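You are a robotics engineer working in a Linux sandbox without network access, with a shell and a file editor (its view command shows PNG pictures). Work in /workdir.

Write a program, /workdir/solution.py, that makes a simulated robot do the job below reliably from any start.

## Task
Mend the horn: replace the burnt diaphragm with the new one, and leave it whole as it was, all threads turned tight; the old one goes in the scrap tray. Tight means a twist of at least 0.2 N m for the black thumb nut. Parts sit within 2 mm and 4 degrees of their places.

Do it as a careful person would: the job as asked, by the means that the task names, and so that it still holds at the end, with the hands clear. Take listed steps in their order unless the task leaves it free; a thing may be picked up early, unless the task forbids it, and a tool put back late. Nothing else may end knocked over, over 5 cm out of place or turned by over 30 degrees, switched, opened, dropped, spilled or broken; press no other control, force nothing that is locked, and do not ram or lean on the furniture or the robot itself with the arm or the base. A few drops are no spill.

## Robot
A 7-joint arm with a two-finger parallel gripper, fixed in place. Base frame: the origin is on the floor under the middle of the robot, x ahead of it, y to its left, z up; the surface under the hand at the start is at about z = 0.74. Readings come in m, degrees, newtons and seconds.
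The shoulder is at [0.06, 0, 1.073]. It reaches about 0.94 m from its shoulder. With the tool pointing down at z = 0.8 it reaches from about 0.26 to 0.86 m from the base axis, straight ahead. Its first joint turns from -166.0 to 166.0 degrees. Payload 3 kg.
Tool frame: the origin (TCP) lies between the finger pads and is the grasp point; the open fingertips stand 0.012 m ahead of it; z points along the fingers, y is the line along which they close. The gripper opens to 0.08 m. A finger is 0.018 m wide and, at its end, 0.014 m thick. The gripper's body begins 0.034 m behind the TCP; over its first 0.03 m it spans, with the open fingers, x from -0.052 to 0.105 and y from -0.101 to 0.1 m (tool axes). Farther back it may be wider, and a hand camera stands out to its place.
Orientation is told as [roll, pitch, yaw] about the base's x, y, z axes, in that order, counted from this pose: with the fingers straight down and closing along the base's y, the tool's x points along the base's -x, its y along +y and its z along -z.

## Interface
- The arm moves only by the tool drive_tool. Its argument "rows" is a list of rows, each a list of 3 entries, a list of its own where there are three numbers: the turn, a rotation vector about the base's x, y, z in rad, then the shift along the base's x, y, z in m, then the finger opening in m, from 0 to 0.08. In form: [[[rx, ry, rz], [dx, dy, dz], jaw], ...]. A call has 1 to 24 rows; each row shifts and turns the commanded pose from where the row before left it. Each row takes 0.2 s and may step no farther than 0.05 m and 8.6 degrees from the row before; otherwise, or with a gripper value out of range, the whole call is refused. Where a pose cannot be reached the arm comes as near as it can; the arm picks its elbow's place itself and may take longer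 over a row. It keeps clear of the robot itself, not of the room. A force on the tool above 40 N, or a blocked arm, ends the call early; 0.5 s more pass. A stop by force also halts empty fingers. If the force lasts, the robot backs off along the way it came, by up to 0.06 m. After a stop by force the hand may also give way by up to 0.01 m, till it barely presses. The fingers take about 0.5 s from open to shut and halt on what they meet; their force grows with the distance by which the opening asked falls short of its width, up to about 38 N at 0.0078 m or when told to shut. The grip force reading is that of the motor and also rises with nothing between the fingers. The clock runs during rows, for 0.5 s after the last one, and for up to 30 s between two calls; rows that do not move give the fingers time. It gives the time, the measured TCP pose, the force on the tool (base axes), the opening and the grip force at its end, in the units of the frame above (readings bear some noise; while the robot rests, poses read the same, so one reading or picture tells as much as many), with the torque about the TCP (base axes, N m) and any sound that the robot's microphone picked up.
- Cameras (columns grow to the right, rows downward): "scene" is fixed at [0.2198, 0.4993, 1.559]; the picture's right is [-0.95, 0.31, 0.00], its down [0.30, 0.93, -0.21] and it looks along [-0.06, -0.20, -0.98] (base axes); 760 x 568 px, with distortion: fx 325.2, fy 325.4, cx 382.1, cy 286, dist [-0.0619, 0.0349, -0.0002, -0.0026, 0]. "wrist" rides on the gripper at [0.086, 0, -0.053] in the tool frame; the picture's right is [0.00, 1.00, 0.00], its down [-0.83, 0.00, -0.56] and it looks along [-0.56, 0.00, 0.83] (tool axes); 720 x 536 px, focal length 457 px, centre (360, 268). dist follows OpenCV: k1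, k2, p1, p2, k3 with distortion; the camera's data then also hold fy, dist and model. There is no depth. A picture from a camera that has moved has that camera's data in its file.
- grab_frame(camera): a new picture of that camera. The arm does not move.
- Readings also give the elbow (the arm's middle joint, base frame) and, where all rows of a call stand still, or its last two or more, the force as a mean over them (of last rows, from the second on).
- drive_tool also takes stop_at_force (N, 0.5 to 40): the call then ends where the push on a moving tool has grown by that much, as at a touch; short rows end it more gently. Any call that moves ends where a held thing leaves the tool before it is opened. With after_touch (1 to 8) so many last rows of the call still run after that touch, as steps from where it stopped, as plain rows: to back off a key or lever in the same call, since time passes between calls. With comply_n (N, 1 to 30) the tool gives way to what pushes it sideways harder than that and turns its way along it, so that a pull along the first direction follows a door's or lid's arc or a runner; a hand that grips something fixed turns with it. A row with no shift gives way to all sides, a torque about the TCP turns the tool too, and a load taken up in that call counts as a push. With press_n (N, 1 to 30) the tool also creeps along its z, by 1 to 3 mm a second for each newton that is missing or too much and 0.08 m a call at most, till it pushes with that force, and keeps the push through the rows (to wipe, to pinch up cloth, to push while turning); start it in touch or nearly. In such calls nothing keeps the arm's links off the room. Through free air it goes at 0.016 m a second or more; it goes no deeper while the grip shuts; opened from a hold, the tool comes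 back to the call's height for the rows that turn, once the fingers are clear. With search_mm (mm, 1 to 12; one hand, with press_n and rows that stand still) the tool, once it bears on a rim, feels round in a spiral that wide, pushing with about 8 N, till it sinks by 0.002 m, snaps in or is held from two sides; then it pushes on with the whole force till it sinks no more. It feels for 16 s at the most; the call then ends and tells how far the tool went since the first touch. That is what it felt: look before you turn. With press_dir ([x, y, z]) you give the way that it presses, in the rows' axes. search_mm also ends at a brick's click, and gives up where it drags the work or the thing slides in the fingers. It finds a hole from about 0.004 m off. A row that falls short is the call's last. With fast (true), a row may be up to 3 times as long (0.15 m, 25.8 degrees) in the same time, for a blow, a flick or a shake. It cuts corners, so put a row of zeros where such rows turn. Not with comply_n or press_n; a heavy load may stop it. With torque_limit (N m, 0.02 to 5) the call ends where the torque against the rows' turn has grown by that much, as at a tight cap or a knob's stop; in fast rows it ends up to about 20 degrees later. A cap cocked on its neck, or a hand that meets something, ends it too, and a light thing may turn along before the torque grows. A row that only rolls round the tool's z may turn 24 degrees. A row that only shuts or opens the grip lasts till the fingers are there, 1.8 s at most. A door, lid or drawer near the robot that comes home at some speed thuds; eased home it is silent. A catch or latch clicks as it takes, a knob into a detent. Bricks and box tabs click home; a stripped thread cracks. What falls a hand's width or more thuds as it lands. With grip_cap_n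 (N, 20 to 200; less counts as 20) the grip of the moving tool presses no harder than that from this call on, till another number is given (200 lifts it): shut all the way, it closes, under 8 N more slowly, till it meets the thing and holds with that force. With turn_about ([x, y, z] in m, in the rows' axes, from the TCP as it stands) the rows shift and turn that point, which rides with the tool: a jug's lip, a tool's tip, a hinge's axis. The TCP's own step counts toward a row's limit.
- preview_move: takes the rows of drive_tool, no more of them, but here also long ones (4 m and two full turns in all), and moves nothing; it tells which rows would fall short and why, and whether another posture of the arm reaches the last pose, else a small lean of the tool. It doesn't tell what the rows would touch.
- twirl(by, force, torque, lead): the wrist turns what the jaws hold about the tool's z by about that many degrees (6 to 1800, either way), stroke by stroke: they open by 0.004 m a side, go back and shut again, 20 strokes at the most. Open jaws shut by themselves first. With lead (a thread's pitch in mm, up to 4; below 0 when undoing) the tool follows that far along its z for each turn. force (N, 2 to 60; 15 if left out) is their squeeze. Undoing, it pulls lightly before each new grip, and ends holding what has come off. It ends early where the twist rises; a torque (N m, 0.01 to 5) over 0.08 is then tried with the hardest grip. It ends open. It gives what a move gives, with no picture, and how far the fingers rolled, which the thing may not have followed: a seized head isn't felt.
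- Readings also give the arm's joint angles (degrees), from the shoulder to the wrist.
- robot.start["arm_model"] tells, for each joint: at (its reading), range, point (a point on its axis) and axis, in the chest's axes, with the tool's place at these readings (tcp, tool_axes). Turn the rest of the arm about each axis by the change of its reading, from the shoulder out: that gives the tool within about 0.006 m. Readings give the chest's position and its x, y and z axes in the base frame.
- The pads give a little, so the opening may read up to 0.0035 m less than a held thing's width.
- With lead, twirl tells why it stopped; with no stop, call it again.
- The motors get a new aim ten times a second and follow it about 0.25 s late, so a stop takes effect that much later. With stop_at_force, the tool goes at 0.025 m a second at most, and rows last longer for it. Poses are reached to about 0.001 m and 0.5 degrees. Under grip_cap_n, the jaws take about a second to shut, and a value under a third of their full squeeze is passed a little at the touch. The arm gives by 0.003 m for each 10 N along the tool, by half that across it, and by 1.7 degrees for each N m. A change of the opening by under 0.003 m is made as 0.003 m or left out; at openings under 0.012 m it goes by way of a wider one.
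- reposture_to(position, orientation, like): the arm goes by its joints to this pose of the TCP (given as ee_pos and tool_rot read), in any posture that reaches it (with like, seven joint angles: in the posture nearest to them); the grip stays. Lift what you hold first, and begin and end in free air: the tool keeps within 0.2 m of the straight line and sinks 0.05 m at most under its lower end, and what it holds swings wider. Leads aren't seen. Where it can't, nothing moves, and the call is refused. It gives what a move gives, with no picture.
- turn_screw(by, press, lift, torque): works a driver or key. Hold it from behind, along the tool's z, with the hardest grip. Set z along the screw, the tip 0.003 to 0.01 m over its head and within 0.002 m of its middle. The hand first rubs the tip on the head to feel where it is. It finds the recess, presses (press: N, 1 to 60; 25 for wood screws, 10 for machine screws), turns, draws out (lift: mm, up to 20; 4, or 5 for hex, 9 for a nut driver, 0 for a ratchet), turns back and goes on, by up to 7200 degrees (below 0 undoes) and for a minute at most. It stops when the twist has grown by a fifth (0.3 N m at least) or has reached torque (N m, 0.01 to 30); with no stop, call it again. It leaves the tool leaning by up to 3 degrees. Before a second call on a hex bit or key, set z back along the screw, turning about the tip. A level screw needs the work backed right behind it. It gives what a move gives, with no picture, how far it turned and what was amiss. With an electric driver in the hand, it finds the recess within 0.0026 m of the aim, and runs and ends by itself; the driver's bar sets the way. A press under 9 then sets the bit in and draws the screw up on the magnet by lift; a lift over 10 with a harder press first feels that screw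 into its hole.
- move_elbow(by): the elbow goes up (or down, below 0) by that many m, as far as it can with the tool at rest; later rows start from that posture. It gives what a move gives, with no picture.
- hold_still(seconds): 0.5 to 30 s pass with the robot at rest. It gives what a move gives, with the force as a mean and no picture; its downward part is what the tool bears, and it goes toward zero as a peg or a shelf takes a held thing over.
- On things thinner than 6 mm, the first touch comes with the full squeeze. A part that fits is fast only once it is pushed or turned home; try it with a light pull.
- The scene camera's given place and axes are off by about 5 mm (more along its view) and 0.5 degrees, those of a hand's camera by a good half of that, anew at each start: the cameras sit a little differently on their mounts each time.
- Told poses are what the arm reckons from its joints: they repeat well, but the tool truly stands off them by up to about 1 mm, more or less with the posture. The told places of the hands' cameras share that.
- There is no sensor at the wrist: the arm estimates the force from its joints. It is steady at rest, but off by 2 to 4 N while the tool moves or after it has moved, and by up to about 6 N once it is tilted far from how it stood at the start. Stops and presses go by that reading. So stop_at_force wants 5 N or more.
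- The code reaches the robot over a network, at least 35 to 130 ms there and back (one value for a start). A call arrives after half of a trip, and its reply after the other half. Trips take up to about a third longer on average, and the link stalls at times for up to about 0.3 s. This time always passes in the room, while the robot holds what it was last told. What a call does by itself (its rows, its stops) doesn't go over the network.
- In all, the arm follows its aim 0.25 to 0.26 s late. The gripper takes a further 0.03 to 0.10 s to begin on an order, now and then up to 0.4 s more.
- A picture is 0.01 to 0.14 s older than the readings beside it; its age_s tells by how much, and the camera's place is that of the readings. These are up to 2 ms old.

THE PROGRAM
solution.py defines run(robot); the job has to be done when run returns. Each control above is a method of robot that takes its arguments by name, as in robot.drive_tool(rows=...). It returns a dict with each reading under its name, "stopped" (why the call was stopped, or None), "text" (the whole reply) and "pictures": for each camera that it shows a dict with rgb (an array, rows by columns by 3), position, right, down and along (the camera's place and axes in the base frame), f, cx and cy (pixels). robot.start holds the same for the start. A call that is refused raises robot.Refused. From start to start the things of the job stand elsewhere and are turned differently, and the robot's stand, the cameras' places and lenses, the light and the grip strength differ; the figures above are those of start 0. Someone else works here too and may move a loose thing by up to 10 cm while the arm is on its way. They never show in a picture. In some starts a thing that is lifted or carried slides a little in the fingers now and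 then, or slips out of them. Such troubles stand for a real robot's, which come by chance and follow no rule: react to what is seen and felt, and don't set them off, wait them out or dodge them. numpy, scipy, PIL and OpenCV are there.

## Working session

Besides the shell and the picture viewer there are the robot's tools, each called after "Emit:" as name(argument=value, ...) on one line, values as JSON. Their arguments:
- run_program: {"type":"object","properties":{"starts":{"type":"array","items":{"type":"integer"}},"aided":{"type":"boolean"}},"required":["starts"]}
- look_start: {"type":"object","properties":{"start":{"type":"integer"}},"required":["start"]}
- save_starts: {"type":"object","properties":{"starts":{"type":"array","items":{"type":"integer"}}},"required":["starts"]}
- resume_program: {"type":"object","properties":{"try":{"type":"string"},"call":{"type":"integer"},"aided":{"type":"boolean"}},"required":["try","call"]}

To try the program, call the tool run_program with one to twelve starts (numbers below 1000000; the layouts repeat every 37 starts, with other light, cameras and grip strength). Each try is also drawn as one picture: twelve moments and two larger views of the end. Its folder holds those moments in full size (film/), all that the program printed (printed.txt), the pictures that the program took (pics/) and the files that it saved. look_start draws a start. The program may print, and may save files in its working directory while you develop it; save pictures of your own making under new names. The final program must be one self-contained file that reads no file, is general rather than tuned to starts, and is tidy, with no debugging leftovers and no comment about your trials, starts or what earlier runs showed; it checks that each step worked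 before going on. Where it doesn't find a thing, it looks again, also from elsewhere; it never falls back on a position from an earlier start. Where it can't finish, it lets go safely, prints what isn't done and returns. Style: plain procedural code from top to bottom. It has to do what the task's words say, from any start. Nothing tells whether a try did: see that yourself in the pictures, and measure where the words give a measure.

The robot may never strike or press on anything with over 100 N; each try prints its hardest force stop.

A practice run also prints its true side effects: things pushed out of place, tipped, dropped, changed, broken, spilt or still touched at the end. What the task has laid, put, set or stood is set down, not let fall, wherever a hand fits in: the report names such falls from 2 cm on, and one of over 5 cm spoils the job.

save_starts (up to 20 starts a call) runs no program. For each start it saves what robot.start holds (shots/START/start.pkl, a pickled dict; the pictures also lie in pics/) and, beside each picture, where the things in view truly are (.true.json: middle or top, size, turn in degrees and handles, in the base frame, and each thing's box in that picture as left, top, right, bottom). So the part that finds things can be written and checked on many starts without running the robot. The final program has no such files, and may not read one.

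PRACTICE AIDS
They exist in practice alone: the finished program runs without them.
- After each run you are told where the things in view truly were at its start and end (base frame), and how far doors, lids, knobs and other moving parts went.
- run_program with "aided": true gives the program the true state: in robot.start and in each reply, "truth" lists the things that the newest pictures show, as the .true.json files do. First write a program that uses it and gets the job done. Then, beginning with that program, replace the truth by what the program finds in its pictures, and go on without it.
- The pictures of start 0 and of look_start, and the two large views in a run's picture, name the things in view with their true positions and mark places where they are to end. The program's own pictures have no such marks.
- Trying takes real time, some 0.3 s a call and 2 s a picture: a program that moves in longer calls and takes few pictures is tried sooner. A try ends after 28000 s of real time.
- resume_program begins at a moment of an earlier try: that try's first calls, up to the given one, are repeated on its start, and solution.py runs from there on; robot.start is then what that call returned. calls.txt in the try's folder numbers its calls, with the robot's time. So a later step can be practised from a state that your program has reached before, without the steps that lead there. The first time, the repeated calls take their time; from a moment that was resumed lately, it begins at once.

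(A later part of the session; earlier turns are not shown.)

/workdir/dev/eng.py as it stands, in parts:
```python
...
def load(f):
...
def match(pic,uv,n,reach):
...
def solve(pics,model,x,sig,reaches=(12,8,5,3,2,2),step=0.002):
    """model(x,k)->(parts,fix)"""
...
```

View /workdir/view/a.png

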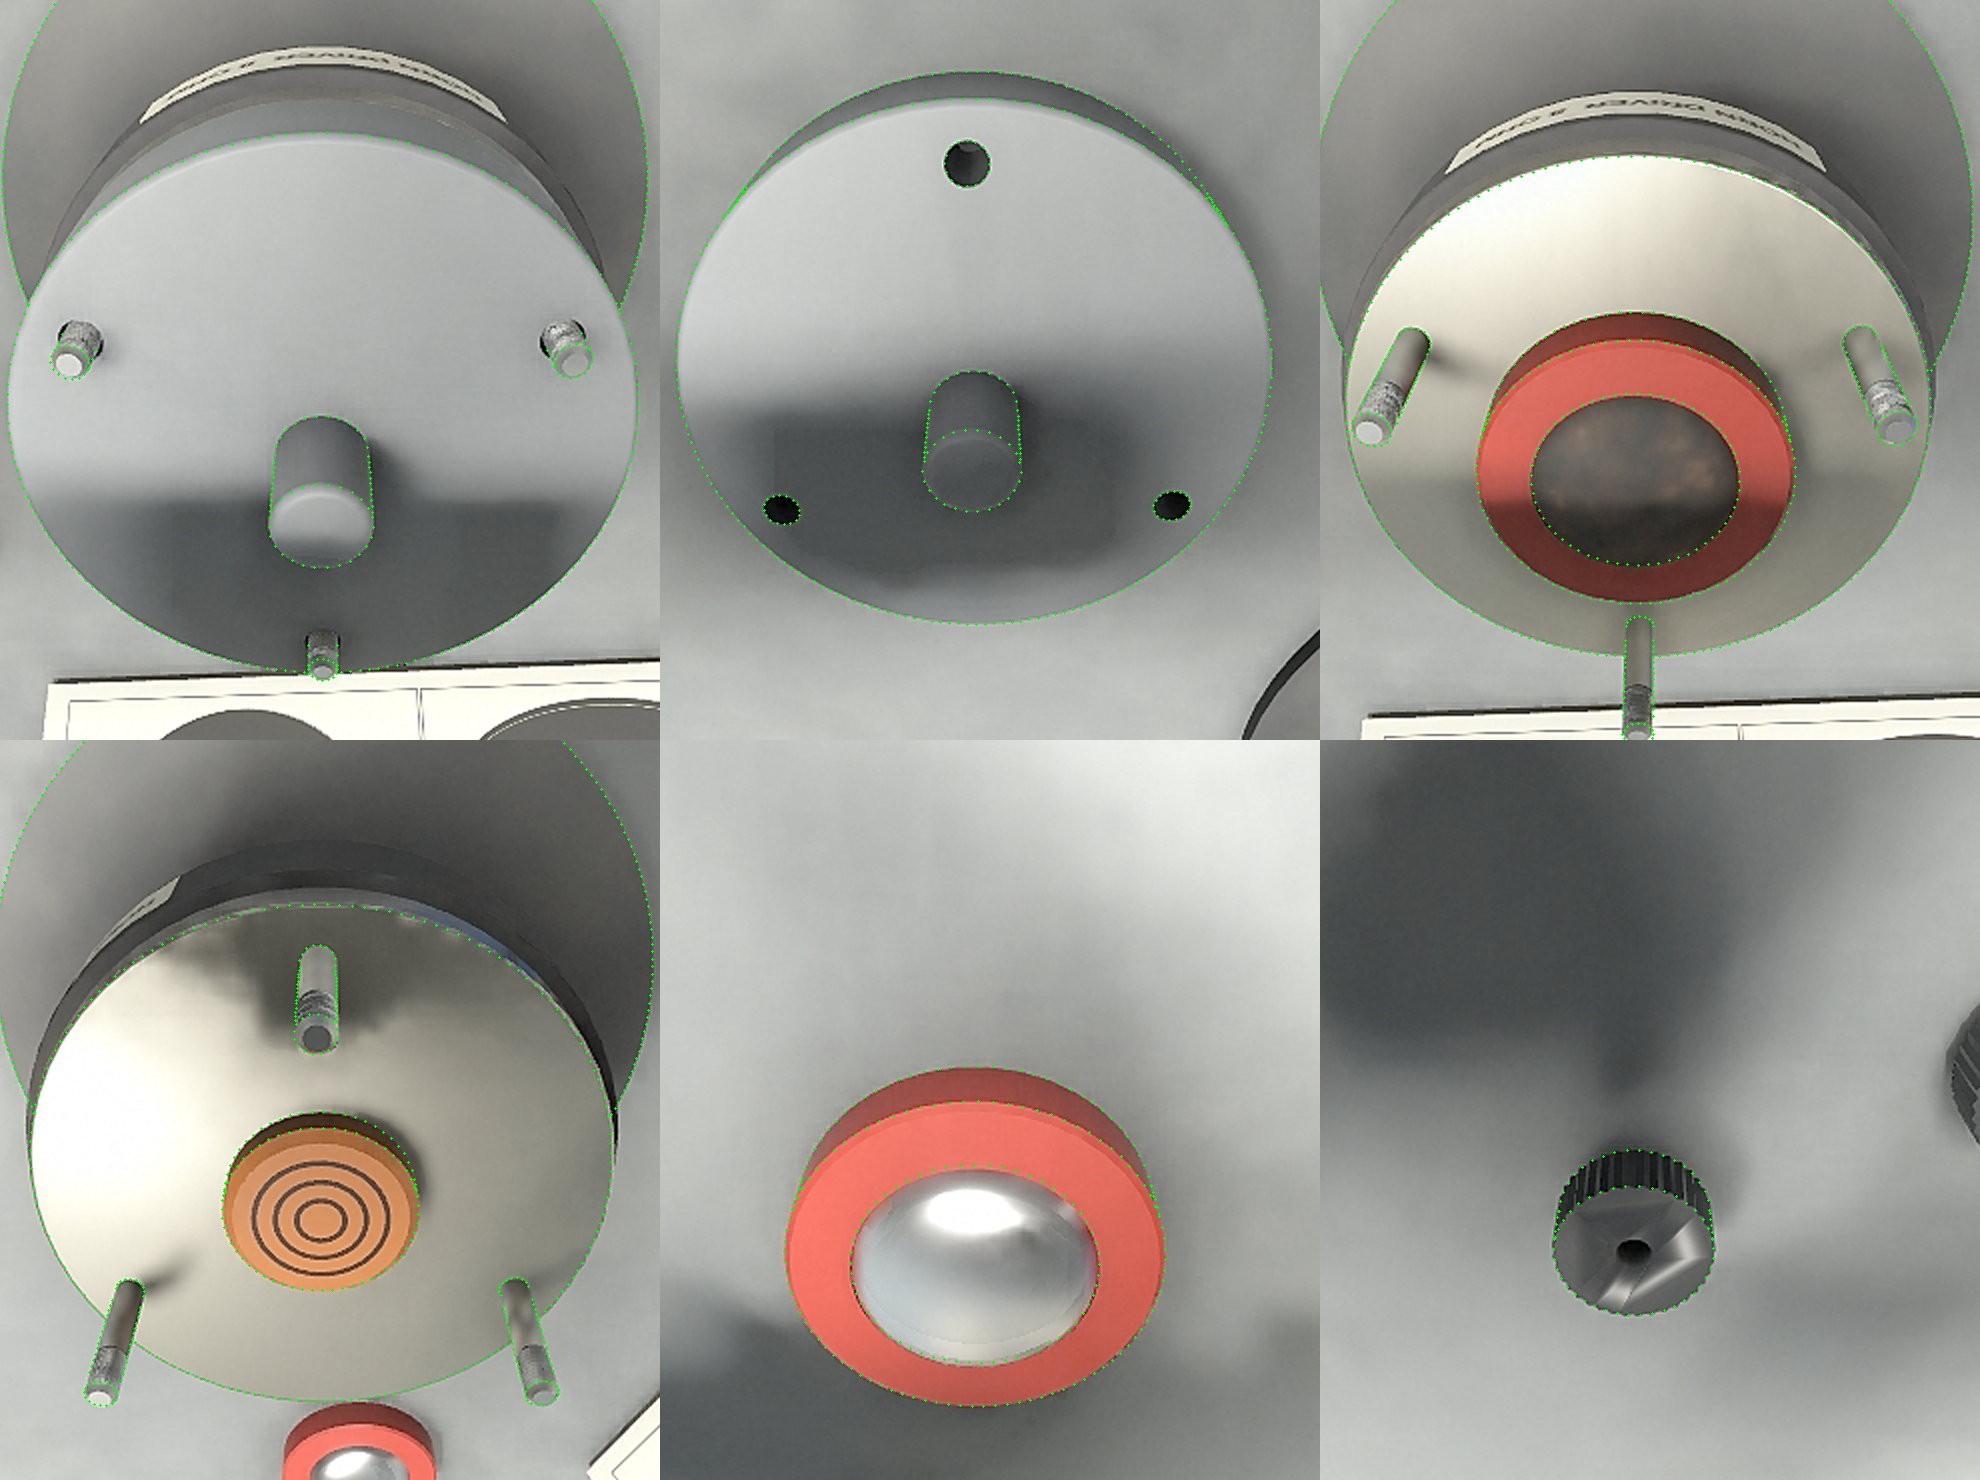

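```bash
mkdir -p /workdir/src && cd /workdir/src && cat > 1_head.py <<'E'
"""Mend the horn driver.

Undo the three thumb nuts, lift the cover, put the burnt diaphragm in the scrap tray, seat the new
one, put the cover back and turn the nuts tight. Parts are found by fitting their outlines to
pictures. Lengths are in m, angles in rad.
"""
from types import SimpleNamespace

import cv2
import numpy as np
from scipy import ndimage
from scipy.spatial.transform import Rotation

# ---------------------------------------------------------------- the robot and the parts

DEG = np.pi / 180
UP = np.array([0.0, 0.0, 1.0])
DOWN = np.diag([-1.0, 1.0, -1.0])       # tool axes with the fingers straight down
SHOULDER = np.array([0.06, 0.0, 1.073])
CAMERA = np.array([0.086, 0.0, -0.053])  # wrist camera and its line of sight, tool frame
SIGHT = np.array([-0.5633, 0.0, 0.8263])
FINGERTIP = 0.012
NO_LEAN = np.zeros(3)

# A shape is a list of upright cylinders (x, y, radius, bottom, top, edges that show), measured
# from the middle of the part's underside. Edges: b bottom rim, t top rim, s sides.
STUDS = [(0.046 * np.cos(a), 0.046 * np.sin(a)) for a in np.array([0, 120, 240]) * DEG]
PLATE, COVER_TOP, STUD_TOP, PEG_TOP = 0.092, 0.114, 0.123, 0.136
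BODY = [(0, 0, 0.088, 0, 0.0047, "t"), (0, 0, 0.057, 0.05, 0.086, "")]
PLATE_RIM = [(0, 0, 0.0555, 0.086, PLATE, "t")]
BOSS = [(0, 0, 0.0184, PLATE, 0.0981, "bts")]
NUT = [(0, 0, 0.01277, 0.0052, 0.016, "bts"), (0, 0, 0.0028, 0.016, 0.016, "t")]
RING = [(0, 0, 0.029, 0, 0.0113, "bts"), (0, 0, 0.019, 0.012, 0.012, "t")]
COVER = [(0, 0, 0.0558, 0, 0.0214, "bts"), (0, 0, 0.0084, 0.022, 0.0429, "bts")]
HOLES = [(x, y, 0.0037, 0.022, 0.022, "t") for x, y in STUDS]
TRAY_SIZE, TRAY_RIM, TRAY_FLOOR = (0.13, 0.11), 0.025, 0.004
THREAD_PITCH = 0.001

S = SimpleNamespace()                    # what is known of the robot and the bench


class Trouble(Exception):
    """A step did not work; it may be tried again."""


def new_part(name, shape, width, height, grip, opening, seat):
    """A loose part; grip is the TCP's height over its underside, seat its place on the horn."""
    return SimpleNamespace(name=name, shape=shape, width=width, height=height, grip=grip,
                           opening=opening, seat=np.array(seat), radius=shape[0][2],
                           pos=None, rot=np.eye(3), mounted=True)


# ---------------------------------------------------------------- geometry

def turn(vector):
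    return Rotation.from_rotvec(vector).as_matrix()


def swing(a, b):
    """The shortest rotation vector that takes the unit vector a to b."""
    axis = np.cross(a, b)
    size = np.linalg.norm(axis)
    return axis * np.arctan2(size, a @ b) / size if size > 1e-9 else np.zeros(3)


def wrap(angle, period=2 * np.pi):
    return (angle + period / 2) % period - period / 2


def heading(angle):
    return np.array([np.cos(angle), np.sin(angle), 0.0])


def azimuth(vector):
    return np.arctan2(vector[1], vector[0])


def bearing(point):
    return azimuth(point - SHOULDER)


def apart(a, b):
    """The level distance between points."""
    return np.linalg.norm((a - b)[..., :2], axis=-1)


def at_height(point, z):
    return np.array([point[0], point[1], z])


def tool_axes(yaw, lean):
    """The tool, turned about the upright by yaw and then leant by a level rotation vector."""
    return turn(lean) @ turn(yaw * UP) @ DOWN


def pitched(yaw, pitch):
    """The lean about the line along which the fingers close."""
    return pitch * heading(yaw + 90 * DEG)


def spare_reach(pos, axes):
    """How much farther the arm could stretch with the tool in this pose."""
    arm = pos - 0.207 * axes[:, 2] - SHOULDER
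    along = arm @ axes[:, 2]
    across = np.linalg.norm(arm - along * axes[:, 2])
    return 0.719 - np.hypot(along, across - 0.088)


E
cat > 3_vision.py <<'E'
# ---------------------------------------------------------------- seeing

def make_view(picture):
    """A camera model with the picture's colours and edges."""
    left, _, right = np.linalg.svd(np.array([picture[k] for k in ("right", "down", "along")]).T)
    log = np.log(picture["rgb"].astype(np.float32) + 12)
    smooth = cv2.GaussianBlur(log, (0, 0), 1.0)
    return SimpleNamespace(
        eye=np.array(picture["position"], float), axes=left @ right, dist=picture.get("dist"),
        focal=np.array([picture["f"], picture.get("fy", picture["f"])]),
        centre=np.array([picture["cx"], picture["cy"]]) - 0.5, log=log,
        dx=cv2.Sobel(smooth, -1, 1, 0, scale=1 / 8), dy=cv2.Sobel(smooth, -1, 0, 1, scale=1 / 8),
        clear=np.ones(log.shape[:2], np.uint8))


def corrected(view, error):
    """The view with its camera shifted and turned by six small numbers, in its own axes."""
    return SimpleNamespace(**{**vars(view), "eye": view.eye + view.axes @ error[:3],
                              "axes": view.axes @ turn(error[3:])})


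def project(view, points):
    q = (points - view.eye) @ view.axes
    flat = q[..., :2] / np.maximum(q[..., 2:], 1e-3)
    if view.dist is not None:
        k1, k2, p1, p2, k3 = view.dist
        x, y = np.moveaxis(np.clip(flat, -1.6, 1.6), -1, 0)
        r2 = x * x + y * y
        gain = 1 + r2 * (k1 + r2 * (k2 + r2 * k3))
        flat = np.stack([x * gain + 2 * p1 * x * y + p2 * (r2 + 2 * x * x),
                         y * gain + p1 * (r2 + 2 * y * y) + 2 * p2 * x * y], -1)
    return np.clip(flat * view.focal + view.centre, -5000, 5000)


def sample(image, pixels):
    """The image's values at a list or a grid of pixels; zero outside of it."""
    if pixels.ndim == 2:
        return sample(image, pixels[None])[0]
    return cv2.remap(image, pixels.astype(np.float32), None, cv2.INTER_LINEAR)


def hidden_by(view, solids):
    """The view with what lies behind these convex sets of points masked out."""
    clear = view.clear.copy()
    for points in solids:
        cv2.fillConvexPoly(clear, cv2.convexHull(project(view, points).astype(np.int32)), 0)
    return SimpleNamespace(**{**vars(view), "clear": clear})


def rim(radius, z, count=32):
    a = np.linspace(0, 2 * np.pi, count, endpoint=False)
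    return np.stack([radius * np.cos(a), radius * np.sin(a), np.full(count, z)], 1)


def wrist_view():
    """A new picture from the hand, with the fingers masked out."""
    view = corrected(make_view(S.robot.grab_frame(camera="wrist")["pictures"]["wrist"]), S.camera)
    half = S.width / 2
    pad = [(half - 0.001, 0.014), (half + 0.016, 0.014), (half + 0.018, -0.011), (half - 0.001, -0.011)]
    link = [(half + 0.002, -0.008), (half + 0.018, -0.004), (half + 0.04, -0.034), (half + 0.012, -0.034)]
    fingers = [np.array([(x, side * y, z) for x in (-0.011, 0.011) for y, z in piece])
               for side in (-1, 1) for piece in (pad, link)]
    return hidden_by(view, [S.pos + points @ S.axes.T for points in fingers])


def past_held(view):
    """The view with the part in the hand masked out."""
    if S.held is None:
        return view
    pos, rot = S.pos + S.axes @ S.held_pos, S.axes @ S.held_rot
    radius, bottom, top = S.held.shape[0][2:5]
    points = np.vstack([rim(radius + 0.002, bottom - 0.002), rim(radius + 0.002, top + 0.002)])
    return hidden_by(view, [pos + points @ rot.T])


def outline(shape, eye):
    """The points on a shape's edges that show from eye, with their tangents."""
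    points, tangents = [], []
    for x, y, radius, bottom, top, edges in shape:
        for z in [z for edge, z in (("b", bottom), ("t", top)) if edge in edges]:
            ring = rim(radius, z, max(24, int(radius / 0.0003)))
            points.append(ring + [x, y, 0])
            tangents.append(np.cross(UP, ring) / radius)
        away = np.hypot(eye[0] - x, eye[1] - y)
        if "s" in edges and away > 1.2 * radius:
            levels = np.arange(bottom + 0.0015, top - 0.001, 0.0015)
            for side in (-1, 1):
                angle = azimuth(eye - [x, y, 0]) + side * np.arccos(radius / away)
                points.append([x, y, 0] + radius * heading(angle) + levels[:, None] * UP)
                tangents.append(np.tile(UP, (len(levels), 1)))
    points, tangents = np.vstack(points), np.vstack(tangents)
    ray = eye - points
    shows = np.ones(len(points), bool)
    for x, y, radius, bottom, top, _ in shape:
        if top > bottom:
            ends = (np.array([[bottom + 2e-4], [top - 2e-4]]) - points[:, 2]) / (ray[:, 2] + 1e-9)
            first, last = np.clip(np.sort(ends, axis=0), 0, 1)
            off = points[:, :2] - [x, y]
            t = np.clip(-(off * ray[:, :2]).sum(1) / (ray[:, :2] ** 2).sum(1), first, last)
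            miss = np.linalg.norm(off + t[:, None] * ray[:, :2], axis=1)
            shows &= (last <= first) | (miss > radius - 2e-4)
    return points[shows], tangents[shows]


def nearest_edges(view, pixels, normals, reach):
    """For each pixel, the best edge within reach along its normal, and how clear that edge is."""
    steps = np.arange(-reach - 1, reach + 1.01, 0.5)
    line = pixels[:, None] + steps[:, None] * normals[:, None]
    dx, dy = sample(view.dx, line), sample(view.dy, line)
    nx, ny = normals[:, None, :1], normals[:, None, 1:]
    across, along = ((dx * nx + dy * ny) ** 2).mean(2), ((dy * nx - dx * ny) ** 2).mean(2)
    clarity = np.maximum(across - along, 0) / (across + along + 0.02 ** 2)
    power = np.sqrt(across)
    peak = (power[:, 2:-2] >= power[:, 1:-3]) & (power[:, 2:-2] >= power[:, 3:-1])
    merit = peak * (clarity * power ** 0.3 * np.exp(-0.5 * (steps / reach) ** 2))[:, 2:-2]
    i, j = np.arange(len(pixels)), merit.argmax(1) + 2
    before, top, after = power[i, j - 2], power[i, j], power[i, j + 2]
    fine = np.clip(0.5 * (after - before) / np.maximum(2 * top - before - after, 1e-6), -0.5, 0.5)
    return pixels + (steps[j] + fine)[:, None] * normals, clarity[i, j] * (merit.max(1) > 0)


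def fit(views, shape, pos, rot, give, camera_give=0.0, pivot=0.0, reach=10):
    """Fit a shape's outline to pictures, starting from a pose.

    give tells how far the pose may be off: three shifts and three turns, in the shape's axes,
    about the point pivot over its underside. The score is the share of the outline that was seen.
    """
    give = np.concatenate([give, np.broadcast_to(camera_give, 6)])
    free = np.flatnonzero(give)

    def placed(x):
        new_rot = rot @ turn(x[3:6])
        return pos + rot @ (x[:3] + pivot * UP) - pivot * new_rot[:, 2], new_rot

    def misses(x, matches):
        p, r = placed(x)
        return np.concatenate([((project(corrected(view, x[6:]), p + points @ r.T) - edges) * normals).sum(1)
                               for view, points, normals, edges, _ in matches])

    x = np.zeros(12)
    for span in (reach, 0.6 * reach, 0.4 * reach, 3, 2, 2):
        span = max(2, round(span))
        p, r = placed(x)
        matches = []
        for view in views:
            moved = corrected(view, x[6:])
            points, tangents = outline(shape, (moved.eye - p) @ r)
            pixels = project(moved, p + points @ r.T)
            step = project(moved, p + (points + 1e-4 * tangents) @ r.T) - pixels
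            normals = step[:, ::-1] * [1, -1] / (np.linalg.norm(step, axis=1)[:, None] + 1e-9)
            seen = sample(view.clear, pixels) > 0
            if seen.sum() >= 20:
                matches.append((view, points[seen], normals[seen],
                                *nearest_edges(moved, pixels[seen], normals[seen], span)))
        if not matches:
            return SimpleNamespace(pos=pos, rot=rot, camera=np.zeros(6), score=0.0, count=0)
        clarity = np.concatenate([match[4] for match in matches])
        miss = misses(x, matches)
        slopes = np.stack([misses(x + 1e-3 * give * (np.arange(12) == i), matches) - miss for i in free], 1) / 1e-3
        change = np.zeros(len(free))
        for _ in range(6):
            weight = 0.3 * clarity / (1 + ((miss + slopes @ change) / (0.3 * span)) ** 2)
            change = np.linalg.solve(slopes.T @ (weight[:, None] * slopes) + np.eye(len(free)),
                                     -slopes.T @ (weight * miss) - x[free] / give[free])
        x[free] += change * give[free]
    p, r = placed(x)
    score = np.mean(clarity * (np.abs(misses(x, matches)) < 1.5))
    return SimpleNamespace(pos=p, rot=r, camera=x[6:], score=float(score), count=len(clarity))


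def level_grid(centre, span, cell):
    """A square of points round centre, at its height; rows run along y, columns along x."""
    steps = np.arange(-round(span / cell), round(span / cell) + 1) * cell
    x, y = np.meshgrid(steps, steps)
    return centre + np.stack([x, y, 0 * x], -1)


def from_above(view, grid):
    """The picture's log colours at the grid's points, and where it shows them."""
    pixels = project(view, grid)
    return sample(view.log, pixels), sample(view.clear, pixels) > 0


def circle_votes(view, grid, cell, radius):
    """How well a level circle round each of the grid's points lies on edges."""
    colours, seen = from_above(view, grid)
    colours = cv2.GaussianBlur(colours, (0, 0), 0.7)
    seen = ndimage.binary_erosion(seen, iterations=3)
    dx, dy = cv2.Sobel(colours, -1, 1, 0, scale=1 / 8), cv2.Sobel(colours, -1, 0, 1, scale=1 / 8)
    weight = seen / ((dx * dx + dy * dy).mean(2) + 0.025 ** 2)
    x, y, _ = np.moveaxis(level_grid(np.zeros(3), radius + 3 * cell, cell), -1, 0)
    ring = np.exp(-0.5 * ((np.hypot(x, y) - radius) / (0.7 * cell)) ** 2)
    ring, angle = ring / ring.sum(), 2 * np.arctan2(y, x)
    return (cv2.filter2D((dx * dx - dy * dy).mean(2) * weight, -1, ring * np.cos(angle))
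            + cv2.filter2D((2 * dx * dy).mean(2) * weight, -1, ring * np.sin(angle)))


def peaks(votes, gap, count):
    """The indices of the highest local maxima, best first."""
    found = np.argwhere((votes == ndimage.maximum_filter(votes, 2 * gap + 1)) & (votes > 0))
    return sorted(map(tuple, found), key=lambda index: -votes[index])[:count]


def likely_poses(views, shape, centre, span, cell, count):
    """Upright poses round centre where the shape's top rims lie on edges, best first."""
    grid = level_grid(centre, span, cell)
    rims = [(x, y, radius, top) for x, y, radius, _, top, edges in shape if "t" in edges and radius > 2 * cell]
    votes = {(radius, z): sum(circle_votes(view, grid + z * UP, cell, radius) for view in views)
             for radius, z in {r[2:] for r in rims}}
    yaws = np.arange(0, 120 if any(r[0] for r in rims) else 1, 4) * DEG
    best, best_yaw = np.zeros(grid.shape[:2]), np.zeros(grid.shape[:2])
    for yaw in yaws:
        total = 0
        for x, y, radius, z in rims:
            shift = np.round(turn(yaw * UP) @ [x, y, 0] / cell).astype(int)
            total = total + np.roll(votes[radius, z], (-shift[1], -shift[0]), (0, 1)) * radius ** 0.3
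        best_yaw[total > best] = yaw
        best = np.maximum(best, total)
    return [(grid[i], turn(best_yaw[i] * UP)) for i in peaks(best, round(0.012 / cell), count)]


def raised(shape, offset):
    return [(x + offset[0], y + offset[1], radius, bottom + offset[2], top + offset[2], edges)
            for x, y, radius, bottom, top, edges in shape]


E
cat > ../dev/t1.py <<'E'
import pickle,json,sys,time
exec(open('../src/1_head.py').read()); exec(open('../src/3_vision.py').read())
full=BODY+raised([(0,0,0.0558,0,0.0214,'t'),COVER[1]],[0,0,PLATE])+sum([raised(NUT,[x,y,COVER_TOP]) for x,y in STUDS],[])
for s in range(37):
    st=pickle.load(open(f'../shots/{s}/start.pkl','rb')); T=json.load(open(f'../shots/{s}/pics/000_scene.true.json'))['things']
    H=np.array([t for t in T if t['name']=='horn driver'][0]['centre'])
    v=make_view(st['pictures']['scene']); t0=time.time()
    C=likely_poses([v],full,np.array([0.06,0,0.74]),0.9,0.003,8)
    F=[fit([v],full,p,r,[.005,.005,.01,0,0,.1],reach=3) for p,r in C]
    print(s,round(time.time()-t0,1),' '.join(('*' if apart(f.pos,H)<0.025 else '')+'%.2f'%f.score for f in F),round(min(apart(f.pos,H) for f in F),3))
E
cd ../dev && python3 t1.py
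```

```text
0 0.6 *0.68 0.31 0.34 0.23 0.22 0.21 0.25 0.25 0.01
1 0.5 *0.81 0.28 0.24 0.24 0.24 0.21 0.16 0.15 0.007
2 0.5 *0.74 0.26 0.21 0.23 0.19 0.20 0.20 0.22 0.013
3 0.5 *0.50 0.17 0.22 0.14 0.12 0.25 0.23 0.16 0.014
4 0.5 *0.70 0.20 0.14 0.17 0.18 0.21 0.17 0.11 0.0
5 0.6 *0.66 0.20 0.21 0.33 0.15 0.15 0.17 0.09 0.011
6 0.7 *0.78 0.26 0.19 0.20 0.22 0.21 0.18 0.24 0.007
7 0.6 *0.73 0.29 0.26 *0.24 0.24 0.36 0.26 0.25 0.02
8 0.6 *0.80 0.21 0.21 0.22 0.22 0.17 0.13 0.27 0.013
9 0.5 *0.73 0.27 0.19 0.21 0.18 0.26 0.24 0.28 0.006
10 0.6 *0.70 0.23 0.14 0.15 0.32 0.17 0.21 0.18 0.008
11 0.5 *0.63 0.23 0.17 0.17 0.20 0.20 0.13 0.22 0.006
12 0.7 *0.70 0.63 0.30 0.25 0.27 0.19 0.26 0.28 0.021
13 0.8 *0.63 0.25 0.19 0.21 0.23 0.14 0.24 0.21 0.009
14 0.6 *0.63 0.25 0.26 0.21 0.21 0.21 0.19 0.30 0.007
15 0.5 *0.72 0.29 0.29 0.36 0.32 0.33 0.35 0.37 0.002
16 0.5 *0.71 0.26 0.19 0.31 0.18 0.17 0.23 0.18 0.003
17 0.7 *0.67 0.25 0.27 0.19 0.17 0.27 0.15 0.25 0.009
18 0.6 *0.64 0.23 0.20 0.17 0.23 0.15 0.19 0.20 0.01
19 0.7 *0.79 0.19 0.15 0.24 0.18 0.15 0.09 0.18 0.005
20 0.6 *0.70 0.33 0.30 0.20 0.23 0.20 0.31 0.26 0.013
21 0.6 *0.65 0.18 0.22 0.14 0.17 0.17 0.26 0.17 0.007
22 0.5 *0.67 0.24 0.29 0.20 0.20 0.28 0.27 0.27 0.01
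23 0.5 *0.75 0.35 0.28 0.27 0.22 0.22 0.22 0.19 0.006
24 0.6 0.66 0.66 0.35 0.32 0.31 0.35 0.28 0.20 0.026
25 0.6 *0.73 0.27 0.22 0.21 0.25 0.20 0.15 0.32 0.007
26 0.6 *0.72 0.23 0.16 0.21 0.16 0.28 0.17 0.34 0.007
27 0.7 *0.69 0.21 0.24 0.29 0.18 0.10 0.20 0.11 0.005
28 0.6 *0.74 0.12 0.25 0.21 0.17 *0.15 0.34 0.25 0.011
29 0.6 *0.76 0.22 0.25 0.23 0.23 0.25 0.19 0.19 0.005
30 0.6 *0.81 0.24 0.13 0.27 0.12 0.21 0.22 0.20 0.005
31 0.6 *0.78 0.24 0.24 *0.18 0.22 0.24 0.22 0.20 0.012
32 0.6 *0.73 0.25 0.25 0.28 0.24 0.18 0.17 0.22 0.02
33 0.6 *0.73 0.23 0.24 0.19 0.17 0.19 0.14 0.23 0.013
34 0.6 *0.78 0.22 0.22 0.21 0.22 0.22 0.23 0.19 0.005
35 0.6 *0.69 0.17 0.21 0.21 0.18 0.19 0.19 0.20 0.004
36 0.6 *0.68 0.29 0.25 0.26 0.26 0.23 0.22 0.26 0.004
```

```bash
cd /workdir/src && cat > 2_motion.py <<'E'
# ---------------------------------------------------------------- moving

def take_reading(reading):
    S.reading = reading
    S.pos, S.width = np.array(reading["ee_pos"]), reading["gripper_width"]
    S.axes = Rotation.from_euler("xyz", reading["tool_rot"], degrees=True).as_matrix() @ DOWN
    S.lean = swing(-UP, S.axes[:, 2])
    S.yaw += wrap(azimuth(-turn(-S.lean) @ S.axes[:, 0]) - S.yaw)
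    if S.held is not None and S.width < 0.4 * S.held.width:
        part, S.held = S.held, None
        part.pos = at_height(S.pos, S.bench)
        raise Trouble(f"the {part.name} slipped out of the fingers")
    return reading


def row(rotation=(0, 0, 0), shift=(0, 0, 0), jaw=None):
    return [[float(v) for v in rotation], [float(v) for v in shift], float(S.jaw if jaw is None else jaw)]


def drive(rows, **options):
    """Run rows; returns why they were stopped, or None."""
    for first in range(0, len(rows), 24):
        batch = rows[first:first + 24]
        reading = S.robot.drive_tool(rows=batch, **options)
        note("   drive", len(batch), options, reading)
        S.jaw = batch[-1][2]
        yaw_step = sum(r[0][2] for r in batch)
        S.yaw += yaw_step / 2 if reading["stopped"] else yaw_step
        take_reading(reading)
        if reading["stopped"]:
            return reading["stopped"]
    return None


def path_to(pos, yaw, lean, step):
    """Rows from the present pose to another; they swing round the robot, not across it."""
    start, end = S.pos - SHOULDER, pos - SHOULDER
    sweep = wrap(azimuth(end) - azimuth(start))
    radii = np.hypot(*start[:2]), np.hypot(*end[:2])
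    length = np.linalg.norm([sweep * max(radii), radii[1] - radii[0], end[2] - start[2]])
    angle = np.hypot(yaw - S.yaw, np.linalg.norm(lean - S.lean))
    count = int(max(length / step, angle / (7.5 * DEG))) + 1
    poses = [(np.interp(t, (0, 1), radii) * heading(azimuth(start) + t * sweep)
              + t * (end[2] - start[2]) * UP,
              tool_axes(S.yaw + t * (yaw - S.yaw), S.lean + t * (lean - S.lean)))
             for t in np.linspace(0, 1, count + 1)]
    return [row(Rotation.from_matrix(b[1] @ a[1].T).as_rotvec(), b[0] - a[0]) for a, b in zip(poses, poses[1:])]


def move(pos, yaw=None, lean=None, jaw=None):
    """A move through free air."""
    yaw, lean = S.yaw if yaw is None else yaw, S.lean if lean is None else lean
    S.jaw = S.jaw if jaw is None else jaw
    stopped = drive(path_to(pos, yaw, lean, 0.04 if S.held is None else 0.03) + [row()])
    if np.linalg.norm(S.pos - pos) > 0.006:
        raise Trouble(f"the arm fell short: {stopped}")


def line_up(pos, yaw, lean):
    """A move that is corrected until the measured pose agrees."""
    move(pos, yaw, lean)
    for _ in range(3):
        off_turn = np.hypot(yaw - S.yaw, np.linalg.norm(lean - S.lean))
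        if apart(S.pos, pos) < 0.0003 and off_turn < 0.4 * DEG:
            break
        move(pos, yaw, lean)


def feel_to(pos, force=6):
    """A slow straight move that ends at a touch; tells whether it did."""
    count = int(np.linalg.norm(pos - S.pos) / 0.004) + 1
    return bool(drive([row(shift=(pos - S.pos) / count)] * count, stop_at_force=force))


def set_jaw(opening):
    drive([row(jaw=opening)] * 2)


def yaw_near(yaw, pos, period=2 * np.pi):
    """The like yaw at which the wrist, over pos, is farthest from its stops."""
    middle = bearing(pos) + 45 * DEG
    return middle + wrap(yaw - middle, period)


def lean_to_reach(pos):
    """The least outward lean with which the tool reaches pos."""
    for angle in np.arange(0, 40, 0.25) * DEG:
        lean = pitched(bearing(pos), -angle)
        if spare_reach(pos, tool_axes(0, lean)) > 0.008:
            break
    return lean


def travel(pos, yaw, lean=NO_LEAN, jaw=None):
    """Go to a pose by way of a height that clears the horn."""
    if apart(S.pos, pos) > 0.02 or abs(yaw - S.yaw) > 20 * DEG:
        level = S.bench + 0.185
        if S.pos[2] < level - 0.005:
            move(at_height(S.pos, level))
        if pos[2] < level - 0.005:
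            move(at_height(pos, level), yaw, lean, jaw)
    move(pos, yaw, lean, jaw)


def look_at(point, distance, yaw, pitch=0.0):
    """A wrist picture with point in its middle, or as near to that as the arm reaches."""
    lean = pitched(yaw, pitch)
    axes = tool_axes(yaw, lean)
    pos = point - axes @ (CAMERA + distance * SIGHT)
    while spare_reach(pos, axes) < 0.015 and apart(pos, SHOULDER) > 0.3:
        pos = pos - 0.005 * heading(bearing(pos))
    travel(pos, yaw, lean)
    return wrist_view()


E
cat > dbg.py <<'E'
import pickle
LOG=open('log.txt','w')
def note(*a):
    out=[]
    for v in a:
        if isinstance(v,dict) and 'ee_pos' in v:
            snd=[l for l in v['text'].split('\n') if 'sound' in l or 'heard' in l]
            out.append('t%.1f p%s r%s F%s T%s w%.4f g%.0f J%s %s %s'%(v['time'],v['ee_pos'],v['tool_rot'],v['contact_force'],v['ft_torque'],v['gripper_width'],v['finger_force'],[int(j) for j in v['joint angles']],v['stopped'] or '',snd or ''))
        elif isinstance(v,np.ndarray): out.append(str(np.round(v,4).tolist()))
        elif isinstance(v,float): out.append('%.4g'%v)
        else: out.append(str(v))
    line=' '.join(out); LOG.write(line+'\n'); LOG.flush()
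    if not line.startswith(' '): print(line[:200])
E
cat > survey_test.py <<'E'
def run(robot):
    S.robot, S.held, S.camera, S.bench, S.jaw = robot, None, np.zeros(6), 0.74, 0.08
    S.yaw = bearing(np.array(robot.start["ee_pos"])) - (robot.start["joint angles"][6]) * DEG
    take_reading(robot.start)
    full=BODY+raised([(0,0,0.0558,0,0.0214,'t'),COVER[1]],[0,0,PLATE])+sum([raised(NUT,[x,y,COVER_TOP]) for x,y in STUDS],[])
    v=make_view(robot.start['pictures']['scene'])
    p,r=likely_poses([v],full,np.array([0.06,0,0.74]),0.9,0.003,8)[0]
    b=bearing(p); V=[]
    for d in (-22,0,25,50):
        yaw=b+d*DEG
        move(at_height(SHOULDER+0.5*heading(yaw),1.12),yaw,pitched(yaw,15*DEG)); V.append(wrist_view())
    F=[fit(V,full,p,r,[.005,.005,.005,0,0,.1],reach=5) for p,r in likely_poses(V,full,p,0.1,0.002,3)]
    note('horn',F[0].pos,[round(f.score,2) for f in F])
    h=F[0]; V=[]
    for d in (180,100,20,-60):
        V.append(look_at(h.pos+0.125*UP,0.165,b+d*DEG))
    f=fit(V,full,h.pos,h.rot,[.005,.005,0,0,0,.05],[.004]*3+[.006]*3,reach=16)
    note('cal',f.pos,f.score,f.camera*1e3)
    S.camera=f.camera
    move(f.pos+0.17*UP,b,NO_LEAN,0.0); line_up(f.pos+0.16*UP,b,NO_LEAN)
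    feel_to(f.pos+0.14*UP); note('touch',S.pos,S.pos[2]-PEG_TOP-FINGERTIP)
    move(f.pos+0.17*UP); wrist_view()
    pickle.dump(dict(h=f.pos,cam=f.camera),open('h.pkl','wb'))
E
cat 1_head.py dbg.py 2_motion.py 3_vision.py survey_test.py > ../solution.py
```

```text
(no output)
```

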